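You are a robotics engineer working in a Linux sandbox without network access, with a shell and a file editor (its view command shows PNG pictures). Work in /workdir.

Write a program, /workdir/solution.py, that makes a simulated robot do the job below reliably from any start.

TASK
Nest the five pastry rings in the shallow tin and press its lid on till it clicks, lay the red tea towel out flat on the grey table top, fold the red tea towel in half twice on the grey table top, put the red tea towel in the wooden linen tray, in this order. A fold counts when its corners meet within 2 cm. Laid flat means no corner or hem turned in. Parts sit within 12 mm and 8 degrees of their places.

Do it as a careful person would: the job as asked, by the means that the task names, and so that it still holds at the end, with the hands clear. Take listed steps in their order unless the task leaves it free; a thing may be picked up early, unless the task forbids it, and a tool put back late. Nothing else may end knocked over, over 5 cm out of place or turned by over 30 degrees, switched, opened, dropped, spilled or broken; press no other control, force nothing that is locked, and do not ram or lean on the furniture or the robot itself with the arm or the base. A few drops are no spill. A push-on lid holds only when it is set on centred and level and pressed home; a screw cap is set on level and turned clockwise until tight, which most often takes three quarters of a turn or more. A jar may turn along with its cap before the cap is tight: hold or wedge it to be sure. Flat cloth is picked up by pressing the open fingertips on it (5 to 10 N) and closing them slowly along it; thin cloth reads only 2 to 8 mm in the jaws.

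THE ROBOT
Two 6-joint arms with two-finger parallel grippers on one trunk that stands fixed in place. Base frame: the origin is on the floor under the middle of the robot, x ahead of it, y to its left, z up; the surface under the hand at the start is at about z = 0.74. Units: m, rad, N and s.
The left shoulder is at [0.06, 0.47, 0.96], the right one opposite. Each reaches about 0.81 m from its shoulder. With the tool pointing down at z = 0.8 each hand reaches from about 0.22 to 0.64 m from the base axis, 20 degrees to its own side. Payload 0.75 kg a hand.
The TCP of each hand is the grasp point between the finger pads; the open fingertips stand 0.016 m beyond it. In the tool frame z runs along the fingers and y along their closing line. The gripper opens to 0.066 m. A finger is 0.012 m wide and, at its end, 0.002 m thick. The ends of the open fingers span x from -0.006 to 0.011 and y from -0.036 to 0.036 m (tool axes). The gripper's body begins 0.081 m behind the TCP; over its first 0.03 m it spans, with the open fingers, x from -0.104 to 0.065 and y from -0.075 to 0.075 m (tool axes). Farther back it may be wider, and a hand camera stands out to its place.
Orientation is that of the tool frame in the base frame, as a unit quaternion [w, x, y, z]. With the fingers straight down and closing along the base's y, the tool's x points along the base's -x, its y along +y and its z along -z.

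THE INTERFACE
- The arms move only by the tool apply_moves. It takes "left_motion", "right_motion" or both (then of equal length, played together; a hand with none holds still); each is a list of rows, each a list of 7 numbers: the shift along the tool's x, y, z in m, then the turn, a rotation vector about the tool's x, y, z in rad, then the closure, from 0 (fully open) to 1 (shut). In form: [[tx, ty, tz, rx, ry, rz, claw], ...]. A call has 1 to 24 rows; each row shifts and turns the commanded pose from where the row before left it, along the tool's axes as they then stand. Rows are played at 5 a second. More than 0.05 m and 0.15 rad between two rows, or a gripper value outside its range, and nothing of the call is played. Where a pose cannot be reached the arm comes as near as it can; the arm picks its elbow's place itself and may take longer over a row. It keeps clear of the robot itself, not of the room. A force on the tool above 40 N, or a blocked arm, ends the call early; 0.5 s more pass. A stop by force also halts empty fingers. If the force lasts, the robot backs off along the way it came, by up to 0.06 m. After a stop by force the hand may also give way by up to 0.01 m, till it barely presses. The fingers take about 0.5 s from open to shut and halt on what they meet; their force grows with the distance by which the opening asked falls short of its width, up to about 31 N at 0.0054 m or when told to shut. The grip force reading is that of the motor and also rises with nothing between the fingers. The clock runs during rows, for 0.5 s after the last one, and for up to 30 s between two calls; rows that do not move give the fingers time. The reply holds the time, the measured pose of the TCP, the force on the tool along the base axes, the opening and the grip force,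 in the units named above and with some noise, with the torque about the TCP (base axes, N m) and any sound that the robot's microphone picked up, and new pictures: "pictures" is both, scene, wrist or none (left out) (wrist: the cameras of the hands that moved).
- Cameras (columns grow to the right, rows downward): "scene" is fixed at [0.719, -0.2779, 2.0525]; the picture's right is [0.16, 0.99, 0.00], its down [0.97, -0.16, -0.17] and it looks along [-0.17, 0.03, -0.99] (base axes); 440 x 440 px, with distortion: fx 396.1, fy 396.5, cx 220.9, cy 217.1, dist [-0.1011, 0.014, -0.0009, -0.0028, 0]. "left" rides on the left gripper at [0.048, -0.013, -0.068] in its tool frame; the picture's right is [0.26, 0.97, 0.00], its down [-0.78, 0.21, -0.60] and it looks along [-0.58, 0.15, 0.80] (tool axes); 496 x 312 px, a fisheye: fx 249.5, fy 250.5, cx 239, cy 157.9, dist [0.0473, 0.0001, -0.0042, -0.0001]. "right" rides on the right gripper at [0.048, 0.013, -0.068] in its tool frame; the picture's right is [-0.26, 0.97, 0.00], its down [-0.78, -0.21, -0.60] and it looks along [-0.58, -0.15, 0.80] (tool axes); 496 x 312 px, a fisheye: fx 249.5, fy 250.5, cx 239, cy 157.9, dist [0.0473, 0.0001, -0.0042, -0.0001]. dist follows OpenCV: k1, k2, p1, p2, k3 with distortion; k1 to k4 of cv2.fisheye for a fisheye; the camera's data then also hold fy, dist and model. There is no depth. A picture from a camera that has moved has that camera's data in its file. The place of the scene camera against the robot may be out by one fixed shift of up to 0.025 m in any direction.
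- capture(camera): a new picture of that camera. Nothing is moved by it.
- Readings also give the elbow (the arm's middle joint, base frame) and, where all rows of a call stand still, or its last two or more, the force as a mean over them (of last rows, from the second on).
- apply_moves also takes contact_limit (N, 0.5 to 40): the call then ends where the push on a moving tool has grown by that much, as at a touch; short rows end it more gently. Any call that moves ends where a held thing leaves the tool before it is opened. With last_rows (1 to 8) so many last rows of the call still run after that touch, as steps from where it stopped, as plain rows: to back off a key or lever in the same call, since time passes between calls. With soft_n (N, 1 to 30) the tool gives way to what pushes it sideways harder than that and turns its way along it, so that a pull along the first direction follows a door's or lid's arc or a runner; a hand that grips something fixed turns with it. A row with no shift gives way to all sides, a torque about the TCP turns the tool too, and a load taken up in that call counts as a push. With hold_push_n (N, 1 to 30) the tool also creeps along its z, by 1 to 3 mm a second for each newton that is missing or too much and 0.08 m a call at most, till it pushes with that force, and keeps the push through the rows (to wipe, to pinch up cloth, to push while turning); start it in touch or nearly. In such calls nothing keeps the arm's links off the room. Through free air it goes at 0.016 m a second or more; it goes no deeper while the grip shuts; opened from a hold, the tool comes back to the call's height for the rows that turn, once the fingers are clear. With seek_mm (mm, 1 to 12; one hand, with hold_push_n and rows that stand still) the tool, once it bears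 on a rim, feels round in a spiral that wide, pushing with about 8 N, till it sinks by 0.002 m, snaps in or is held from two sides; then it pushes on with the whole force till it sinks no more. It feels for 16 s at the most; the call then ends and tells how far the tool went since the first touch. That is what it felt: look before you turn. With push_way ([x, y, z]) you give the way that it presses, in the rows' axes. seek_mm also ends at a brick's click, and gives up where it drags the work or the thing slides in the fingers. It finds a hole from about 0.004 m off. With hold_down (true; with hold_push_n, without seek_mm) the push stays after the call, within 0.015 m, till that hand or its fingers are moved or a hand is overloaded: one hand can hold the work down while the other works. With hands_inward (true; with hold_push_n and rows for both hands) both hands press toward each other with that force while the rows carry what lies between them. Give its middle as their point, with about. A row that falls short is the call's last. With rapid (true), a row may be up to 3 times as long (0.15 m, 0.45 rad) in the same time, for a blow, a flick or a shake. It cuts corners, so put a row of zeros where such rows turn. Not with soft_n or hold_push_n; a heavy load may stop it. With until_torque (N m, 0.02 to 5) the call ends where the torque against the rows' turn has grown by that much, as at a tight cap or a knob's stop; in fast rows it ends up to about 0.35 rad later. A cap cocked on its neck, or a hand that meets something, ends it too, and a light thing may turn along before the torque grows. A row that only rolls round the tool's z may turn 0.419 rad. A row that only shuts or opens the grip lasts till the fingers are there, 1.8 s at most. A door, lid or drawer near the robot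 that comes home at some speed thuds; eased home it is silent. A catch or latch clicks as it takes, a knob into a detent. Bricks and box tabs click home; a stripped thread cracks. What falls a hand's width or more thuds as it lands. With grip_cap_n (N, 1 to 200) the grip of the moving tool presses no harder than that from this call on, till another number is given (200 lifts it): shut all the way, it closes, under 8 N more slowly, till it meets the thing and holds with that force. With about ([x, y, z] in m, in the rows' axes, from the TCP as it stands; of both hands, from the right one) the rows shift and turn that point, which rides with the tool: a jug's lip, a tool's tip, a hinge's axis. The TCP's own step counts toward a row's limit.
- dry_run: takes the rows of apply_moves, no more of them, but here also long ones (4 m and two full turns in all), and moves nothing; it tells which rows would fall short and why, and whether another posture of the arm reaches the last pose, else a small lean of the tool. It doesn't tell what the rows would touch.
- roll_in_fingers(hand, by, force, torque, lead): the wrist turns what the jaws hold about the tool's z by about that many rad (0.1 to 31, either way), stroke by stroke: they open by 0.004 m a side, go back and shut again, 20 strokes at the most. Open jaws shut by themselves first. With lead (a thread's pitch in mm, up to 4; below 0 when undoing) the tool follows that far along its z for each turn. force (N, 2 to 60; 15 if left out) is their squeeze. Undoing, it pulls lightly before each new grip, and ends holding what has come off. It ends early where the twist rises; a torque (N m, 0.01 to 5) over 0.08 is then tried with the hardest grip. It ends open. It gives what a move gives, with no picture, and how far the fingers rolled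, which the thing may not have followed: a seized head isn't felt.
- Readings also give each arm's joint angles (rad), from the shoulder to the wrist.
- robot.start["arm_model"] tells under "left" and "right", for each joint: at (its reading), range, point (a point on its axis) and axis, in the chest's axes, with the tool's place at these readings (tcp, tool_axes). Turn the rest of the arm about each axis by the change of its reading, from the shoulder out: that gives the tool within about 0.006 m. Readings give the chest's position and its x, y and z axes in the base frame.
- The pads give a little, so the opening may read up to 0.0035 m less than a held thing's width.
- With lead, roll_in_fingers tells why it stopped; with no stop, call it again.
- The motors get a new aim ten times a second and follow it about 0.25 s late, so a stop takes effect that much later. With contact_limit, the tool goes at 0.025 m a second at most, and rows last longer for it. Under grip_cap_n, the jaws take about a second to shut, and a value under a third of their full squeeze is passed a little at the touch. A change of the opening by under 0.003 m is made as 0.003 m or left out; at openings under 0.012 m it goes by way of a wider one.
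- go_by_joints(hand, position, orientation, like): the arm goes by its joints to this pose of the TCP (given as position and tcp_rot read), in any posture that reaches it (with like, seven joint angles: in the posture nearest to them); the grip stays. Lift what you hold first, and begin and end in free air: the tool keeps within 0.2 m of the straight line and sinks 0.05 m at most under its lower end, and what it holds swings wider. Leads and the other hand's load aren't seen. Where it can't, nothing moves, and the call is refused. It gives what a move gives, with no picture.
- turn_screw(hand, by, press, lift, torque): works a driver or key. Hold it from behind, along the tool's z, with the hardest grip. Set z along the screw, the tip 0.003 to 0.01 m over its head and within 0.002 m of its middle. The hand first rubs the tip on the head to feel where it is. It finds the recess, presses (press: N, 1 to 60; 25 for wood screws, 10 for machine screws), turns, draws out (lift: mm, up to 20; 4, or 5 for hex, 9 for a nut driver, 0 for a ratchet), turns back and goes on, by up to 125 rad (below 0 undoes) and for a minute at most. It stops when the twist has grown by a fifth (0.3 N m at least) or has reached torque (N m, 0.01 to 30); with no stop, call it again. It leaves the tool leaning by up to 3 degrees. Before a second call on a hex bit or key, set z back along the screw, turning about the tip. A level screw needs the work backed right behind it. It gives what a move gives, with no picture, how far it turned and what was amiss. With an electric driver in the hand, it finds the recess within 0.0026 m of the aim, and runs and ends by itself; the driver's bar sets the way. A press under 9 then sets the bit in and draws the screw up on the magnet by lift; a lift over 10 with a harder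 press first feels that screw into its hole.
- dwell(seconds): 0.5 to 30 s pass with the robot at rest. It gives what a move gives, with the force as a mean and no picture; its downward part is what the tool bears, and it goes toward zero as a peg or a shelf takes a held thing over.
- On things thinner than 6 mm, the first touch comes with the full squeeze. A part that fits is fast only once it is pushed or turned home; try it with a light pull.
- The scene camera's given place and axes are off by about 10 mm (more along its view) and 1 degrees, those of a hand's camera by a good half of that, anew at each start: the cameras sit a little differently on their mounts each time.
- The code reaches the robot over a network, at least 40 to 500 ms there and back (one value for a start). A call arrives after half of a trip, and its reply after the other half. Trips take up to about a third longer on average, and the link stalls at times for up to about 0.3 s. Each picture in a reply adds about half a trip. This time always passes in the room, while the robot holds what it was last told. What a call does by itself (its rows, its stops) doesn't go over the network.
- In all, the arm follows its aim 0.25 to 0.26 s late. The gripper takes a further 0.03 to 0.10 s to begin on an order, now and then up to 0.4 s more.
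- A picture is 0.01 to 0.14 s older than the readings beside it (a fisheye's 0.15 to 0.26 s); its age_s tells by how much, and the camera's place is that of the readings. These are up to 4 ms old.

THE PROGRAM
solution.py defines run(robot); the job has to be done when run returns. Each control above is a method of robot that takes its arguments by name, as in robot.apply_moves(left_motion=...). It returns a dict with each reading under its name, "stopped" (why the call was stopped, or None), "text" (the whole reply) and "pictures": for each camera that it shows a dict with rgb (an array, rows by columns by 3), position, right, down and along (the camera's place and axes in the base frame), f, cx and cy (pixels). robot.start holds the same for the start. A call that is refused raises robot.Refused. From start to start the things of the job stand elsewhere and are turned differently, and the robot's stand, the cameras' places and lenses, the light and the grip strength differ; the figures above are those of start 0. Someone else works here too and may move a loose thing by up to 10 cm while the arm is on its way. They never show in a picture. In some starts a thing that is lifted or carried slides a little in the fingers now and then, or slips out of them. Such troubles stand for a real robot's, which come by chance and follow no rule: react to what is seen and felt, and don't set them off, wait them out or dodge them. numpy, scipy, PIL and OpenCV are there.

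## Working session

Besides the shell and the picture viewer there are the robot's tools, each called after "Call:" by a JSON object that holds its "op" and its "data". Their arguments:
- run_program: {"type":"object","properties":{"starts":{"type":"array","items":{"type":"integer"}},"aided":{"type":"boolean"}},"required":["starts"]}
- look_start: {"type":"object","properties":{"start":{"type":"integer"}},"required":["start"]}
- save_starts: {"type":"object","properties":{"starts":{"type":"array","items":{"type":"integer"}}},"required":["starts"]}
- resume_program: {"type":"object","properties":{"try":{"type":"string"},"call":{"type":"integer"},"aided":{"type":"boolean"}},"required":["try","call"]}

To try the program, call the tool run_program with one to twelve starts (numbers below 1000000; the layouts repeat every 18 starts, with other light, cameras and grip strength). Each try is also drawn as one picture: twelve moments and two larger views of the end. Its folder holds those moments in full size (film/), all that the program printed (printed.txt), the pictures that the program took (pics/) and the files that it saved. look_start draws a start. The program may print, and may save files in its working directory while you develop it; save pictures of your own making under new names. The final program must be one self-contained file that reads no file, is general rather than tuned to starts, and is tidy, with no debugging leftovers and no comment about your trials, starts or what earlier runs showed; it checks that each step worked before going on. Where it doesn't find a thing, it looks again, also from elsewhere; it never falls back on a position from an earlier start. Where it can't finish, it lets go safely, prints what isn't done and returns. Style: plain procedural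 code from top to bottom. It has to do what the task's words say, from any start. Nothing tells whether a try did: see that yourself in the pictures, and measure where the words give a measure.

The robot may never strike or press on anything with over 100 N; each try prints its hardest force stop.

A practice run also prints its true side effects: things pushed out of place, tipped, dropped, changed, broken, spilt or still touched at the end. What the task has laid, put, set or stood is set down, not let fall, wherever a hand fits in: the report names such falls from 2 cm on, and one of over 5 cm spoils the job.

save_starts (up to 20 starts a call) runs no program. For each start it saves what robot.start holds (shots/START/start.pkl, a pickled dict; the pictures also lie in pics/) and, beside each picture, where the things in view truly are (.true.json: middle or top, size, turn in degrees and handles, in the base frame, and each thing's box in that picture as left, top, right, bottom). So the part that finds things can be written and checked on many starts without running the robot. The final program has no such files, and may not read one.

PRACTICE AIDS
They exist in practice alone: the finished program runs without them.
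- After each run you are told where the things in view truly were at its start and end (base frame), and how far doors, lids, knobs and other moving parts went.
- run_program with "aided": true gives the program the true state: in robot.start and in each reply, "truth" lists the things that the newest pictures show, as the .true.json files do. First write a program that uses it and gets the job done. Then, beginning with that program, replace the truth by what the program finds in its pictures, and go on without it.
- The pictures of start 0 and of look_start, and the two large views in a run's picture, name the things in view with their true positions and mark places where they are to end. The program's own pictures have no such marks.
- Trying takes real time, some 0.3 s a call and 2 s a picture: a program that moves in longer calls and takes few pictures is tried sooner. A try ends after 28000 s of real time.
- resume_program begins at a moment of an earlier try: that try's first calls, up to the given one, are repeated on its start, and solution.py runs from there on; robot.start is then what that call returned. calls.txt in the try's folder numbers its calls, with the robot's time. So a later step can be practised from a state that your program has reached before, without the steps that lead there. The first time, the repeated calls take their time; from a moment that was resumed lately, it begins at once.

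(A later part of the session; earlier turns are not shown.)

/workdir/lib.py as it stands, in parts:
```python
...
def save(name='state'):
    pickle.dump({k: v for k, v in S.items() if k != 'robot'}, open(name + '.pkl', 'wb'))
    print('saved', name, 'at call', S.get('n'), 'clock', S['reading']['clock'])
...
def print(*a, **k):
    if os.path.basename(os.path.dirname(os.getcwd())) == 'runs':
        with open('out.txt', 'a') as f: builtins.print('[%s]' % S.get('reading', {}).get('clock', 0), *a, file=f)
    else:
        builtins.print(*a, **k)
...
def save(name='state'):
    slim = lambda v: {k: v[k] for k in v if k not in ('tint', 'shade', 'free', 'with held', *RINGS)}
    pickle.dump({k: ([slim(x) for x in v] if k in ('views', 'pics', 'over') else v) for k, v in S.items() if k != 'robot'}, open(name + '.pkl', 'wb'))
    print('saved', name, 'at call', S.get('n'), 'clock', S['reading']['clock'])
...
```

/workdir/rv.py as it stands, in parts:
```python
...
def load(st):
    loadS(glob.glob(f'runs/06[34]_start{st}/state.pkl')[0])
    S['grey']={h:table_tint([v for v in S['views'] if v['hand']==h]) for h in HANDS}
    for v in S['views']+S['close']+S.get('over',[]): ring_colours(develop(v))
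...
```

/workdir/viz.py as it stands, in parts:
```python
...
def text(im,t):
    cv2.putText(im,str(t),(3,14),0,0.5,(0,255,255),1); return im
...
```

```bash
cd /workdir && cmp solution.py final_v4.py && echo same && ls runs | tail -14 && ls runs/142_start110 && tail -30 runs/142_start110/printed.txt && ls runs/142_start110/pics | tail -30 && wc -l solution.py
```

```text
same
140_start101
141_start101
142_start109
142_start110
142_start111
142_start112
142_start113
142_start114
142_start115
142_start116
142_start117
142_start118
142_start119
142_start120
calls.txt
film
film.png
pics
printed.txt
solution.py
Stopped because the lid part was not found. Not done: press the lid on, lay the towel flat, fold it twice, put it in the tray.
257_left.json
257_left.png
258_left.json
258_left.png
259_left.json
259_left.png
260_left.json
260_left.png
261_left.json
261_left.png
262_left.json
262_left.png
263_left.json
263_left.png
264_left.json
264_left.png
265_left.json
265_left.png
266_left.json
266_left.png
268_left.json
268_left.png
269_left.json
269_left.png
270_left.json
270_left.png
271_left.json
271_left.png
272_left.json
272_left.png
2177 solution.py
```

```bash
cd /workdir && cat runs/142_start110/calls.txt | tail -40; python -c "import ast;ast.parse(open('solution.py').read());print('parse ok')"; grep -n "open(\|truth\|pickle" solution.py | head
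```

```text
193 444.2 s apply_moves
194 446.4 s apply_moves
195 449.9 s apply_moves
196 452.9 s apply_moves
197 460.2 s apply_moves
198 463.5 s apply_moves
199 466.7 s apply_moves
200 469.4 s apply_moves
201 474.6 s apply_moves
202 477.9 s apply_moves
203 481.2 s apply_moves
204 483.5 s apply_moves
205 485.9 s apply_moves
206 488.2 s apply_moves
207 490.5 s apply_moves
208 492.7 s apply_moves
209 496.2 s apply_moves
210 499.4 s apply_moves
211 507.8 s apply_moves
212 510.8 s apply_moves
213 514.4 s apply_moves
214 517.5 s apply_moves
215 522.4 s apply_moves
216 525.7 s apply_moves
217 529.1 s apply_moves
218 531.6 s apply_moves
219 534.8 s apply_moves
220 537.1 s apply_moves
221 539.6 s apply_moves
222 542.0 s apply_moves
223 545.5 s apply_moves
224 548.9 s apply_moves
225 557.8 s apply_moves
226 561.1 s apply_moves
227 565.1 s apply_moves
228 568.4 s apply_moves
229 571.8 s apply_moves
230 574.5 s apply_moves
231 578.4 s apply_moves
232 579.8 s apply_moves
parse ok
```

View /workdir/runs/142_start110/film.png

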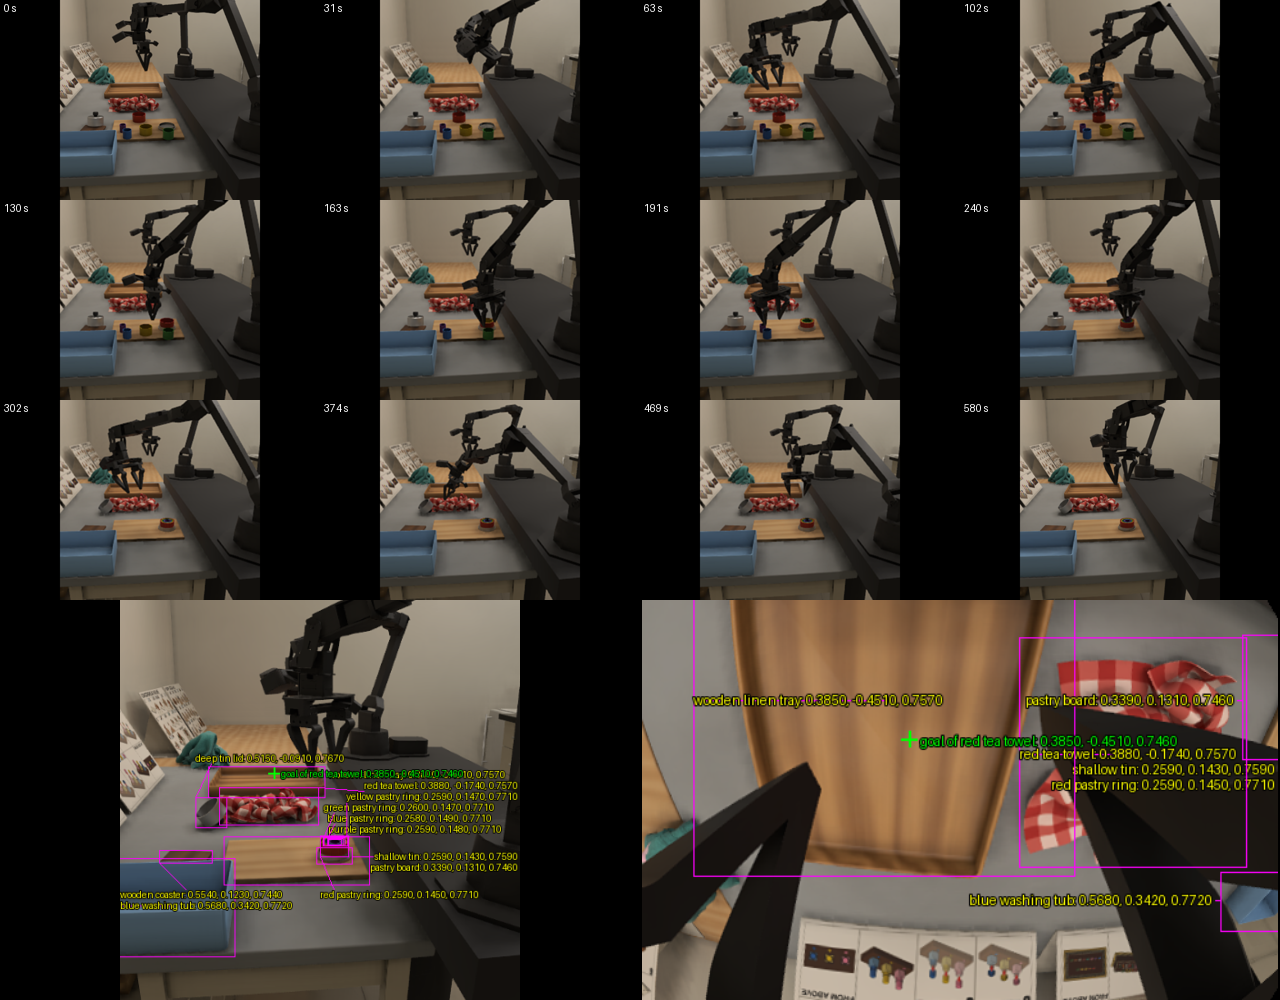

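```bash
cd /workdir && for s in $(seq 109 120); do echo "== $s"; cat runs/142_start$s/printed.txt; done
```

```text
== 109
== 110
Stopped because the lid part was not found. Not done: press the lid on, lay the towel flat, fold it twice, put it in the tray.
== 111
== 112
== 113
== 114
== 115
== 116
== 117
== 118
== 119
== 120
```

```bash
cd /workdir && awk '$2>250 && $2<310' runs/142_start110/calls.txt | head -60; ls runs/142_start110/pics | grep png | tr '\n' ' ' | cut -c1-2500; python - <<'E'
import json,glob
for f in sorted(glob.glob('/workdir/runs/142_start110/pics/*.json'))[:1]:
    print(json.load(open(f)).keys())
E
```

```text
110 250.1 s apply_moves
111 254.4 s apply_moves
112 257.6 s apply_moves
113 259.8 s apply_moves
114 260.8 s apply_moves
115 261.6 s apply_moves
116 263.5 s apply_moves
117 265.3 s apply_moves
118 266.5 s apply_moves
119 267.7 s apply_moves
120 269.4 s apply_moves
121 271.8 s apply_moves
122 273.2 s apply_moves
123 273.3 s capture
124 274.2 s go_by_joints
125 277.3 s apply_moves
126 280.6 s apply_moves
127 284.9 s apply_moves
128 288.1 s apply_moves
129 292.4 s apply_moves
130 294.8 s apply_moves
131 297.4 s apply_moves
132 299.7 s apply_moves
133 302.0 s apply_moves
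134 304.2 s apply_moves
135 307.7 s apply_moves
000_left.png 000_right.png 000_scene.png 001_left.png 001_right.png 002_left.png 002_right.png 004_left.png 004_right.png 005_left.png 005_right.png 007_left.png 007_right.png 008_left.png 008_right.png 010_left.png 010_right.png 011_left.png 011_right.png 013_left.png 013_right.png 014_left.png 014_right.png 016_left.png 016_right.png 019_left.png 020_left.png 022_left.png 023_left.png 024_left.png 026_left.png 027_left.png 029_left.png 030_left.png 032_left.png 033_left.png 035_left.png 045_left.png 046_left.png 048_left.png 049_left.png 050_left.png 056_left.png 057_left.png 059_left.png 068_left.png 070_left.png 076_left.png 077_left.png 078_left.png 086_left.png 088_left.png 089_left.png 096_left.png 097_left.png 098_left.png 107_left.png 109_left.png 110_left.png 115_left.png 117_left.png 118_left.png 127_left.png 128_left.png 129_left.png 135_left.png 136_left.png 137_left.png 138_left.png 140_left.png 150_left.png 152_left.png 154_left.png 155_left.png 156_left.png 158_left.png 159_left.png 160_left.png 161_left.png 162_left.png 163_left.png 165_left.png 166_left.png 167_left.png 168_left.png 170_left.png 181_left.png 182_left.png 183_left.png 184_left.png 195_left.png 196_left.png 197_left.png 199_left.png 208_left.png 209_left.png 211_left.png 212_left.png 221_left.png 223_left.png 224_left.png 225_left.png 226_left.png 227_left.png 228_left.png 229_left.png 230_left.png 232_left.png 233_left.png 234_left.png 235_left.png 236_left.png 237_left.png 238_left.png 240_left.png 241_left.png 242_left.png 243_left.png 244_left.png 245_left.png 246_left.png 247_left.png 248_left.png 250_left.png 251_left.png 252_left.png 253_left.png 254_left.png 255_left.png 257_left.png 258_left.png 259_left.png 260_left.png 261_left.png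 262_left.png 263_left.png 264_left.png 265_left.png 266_left.png 268_left.png 269_left.png 270_left.png 271_left.png 272_left.png 
dict_keys(['position', 'right', 'down', 'along', 'f', 'cx', 'cy', 'fy', 'dist', 'model', 'age_s'])
```

```bash
cd /workdir && python - <<'E'
from PIL import Image, ImageDraw
ids=[135,136,137,138,140,150,152,154,155,156,158,159]
W,H=496,312
im=Image.new('RGB',(W*3,H*4))
for k,i in enumerate(ids):
    p=Image.open(f'runs/142_start110/pics/{i:03d}_left.png').convert('RGB')
    ImageDraw.Draw(p).text((5,5),str(i),fill=(255,255,0))
    im.paste(p,(W*(k%3),H*(k//3)))
im.save('/tmp/drop110.png')
E
```

```text
(no output)
```

View /tmp/drop110.png

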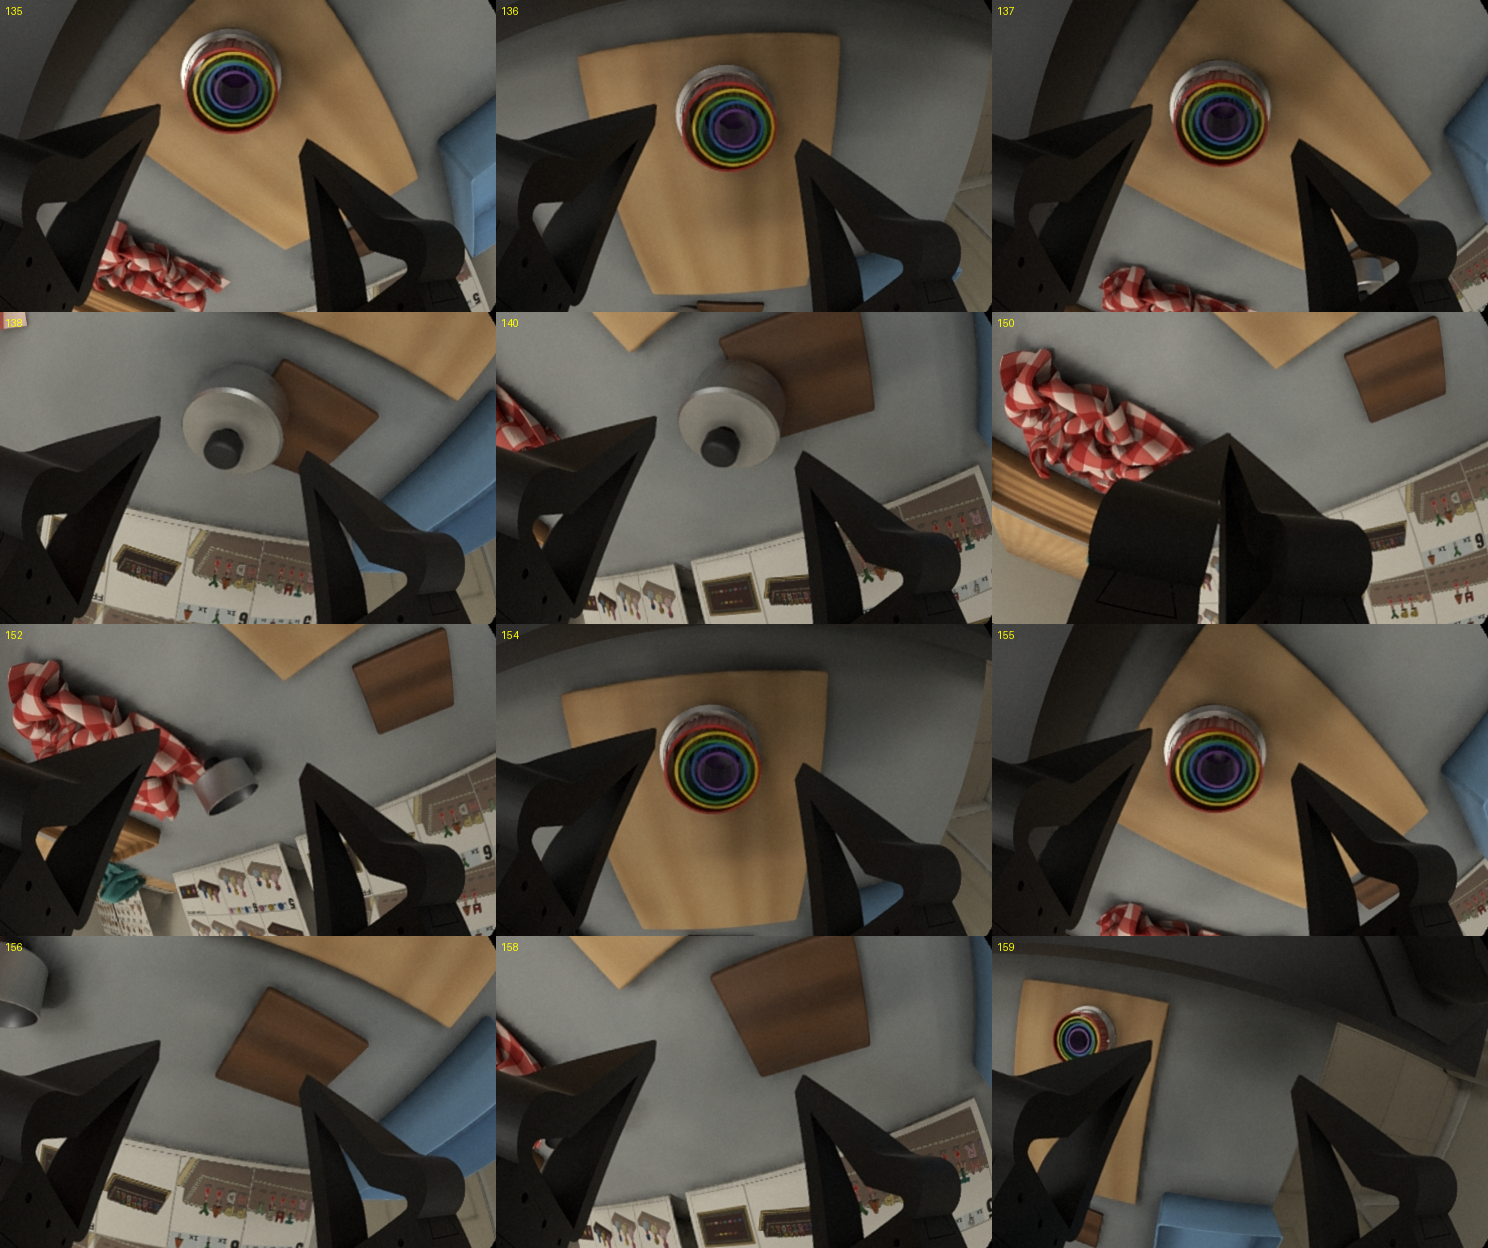

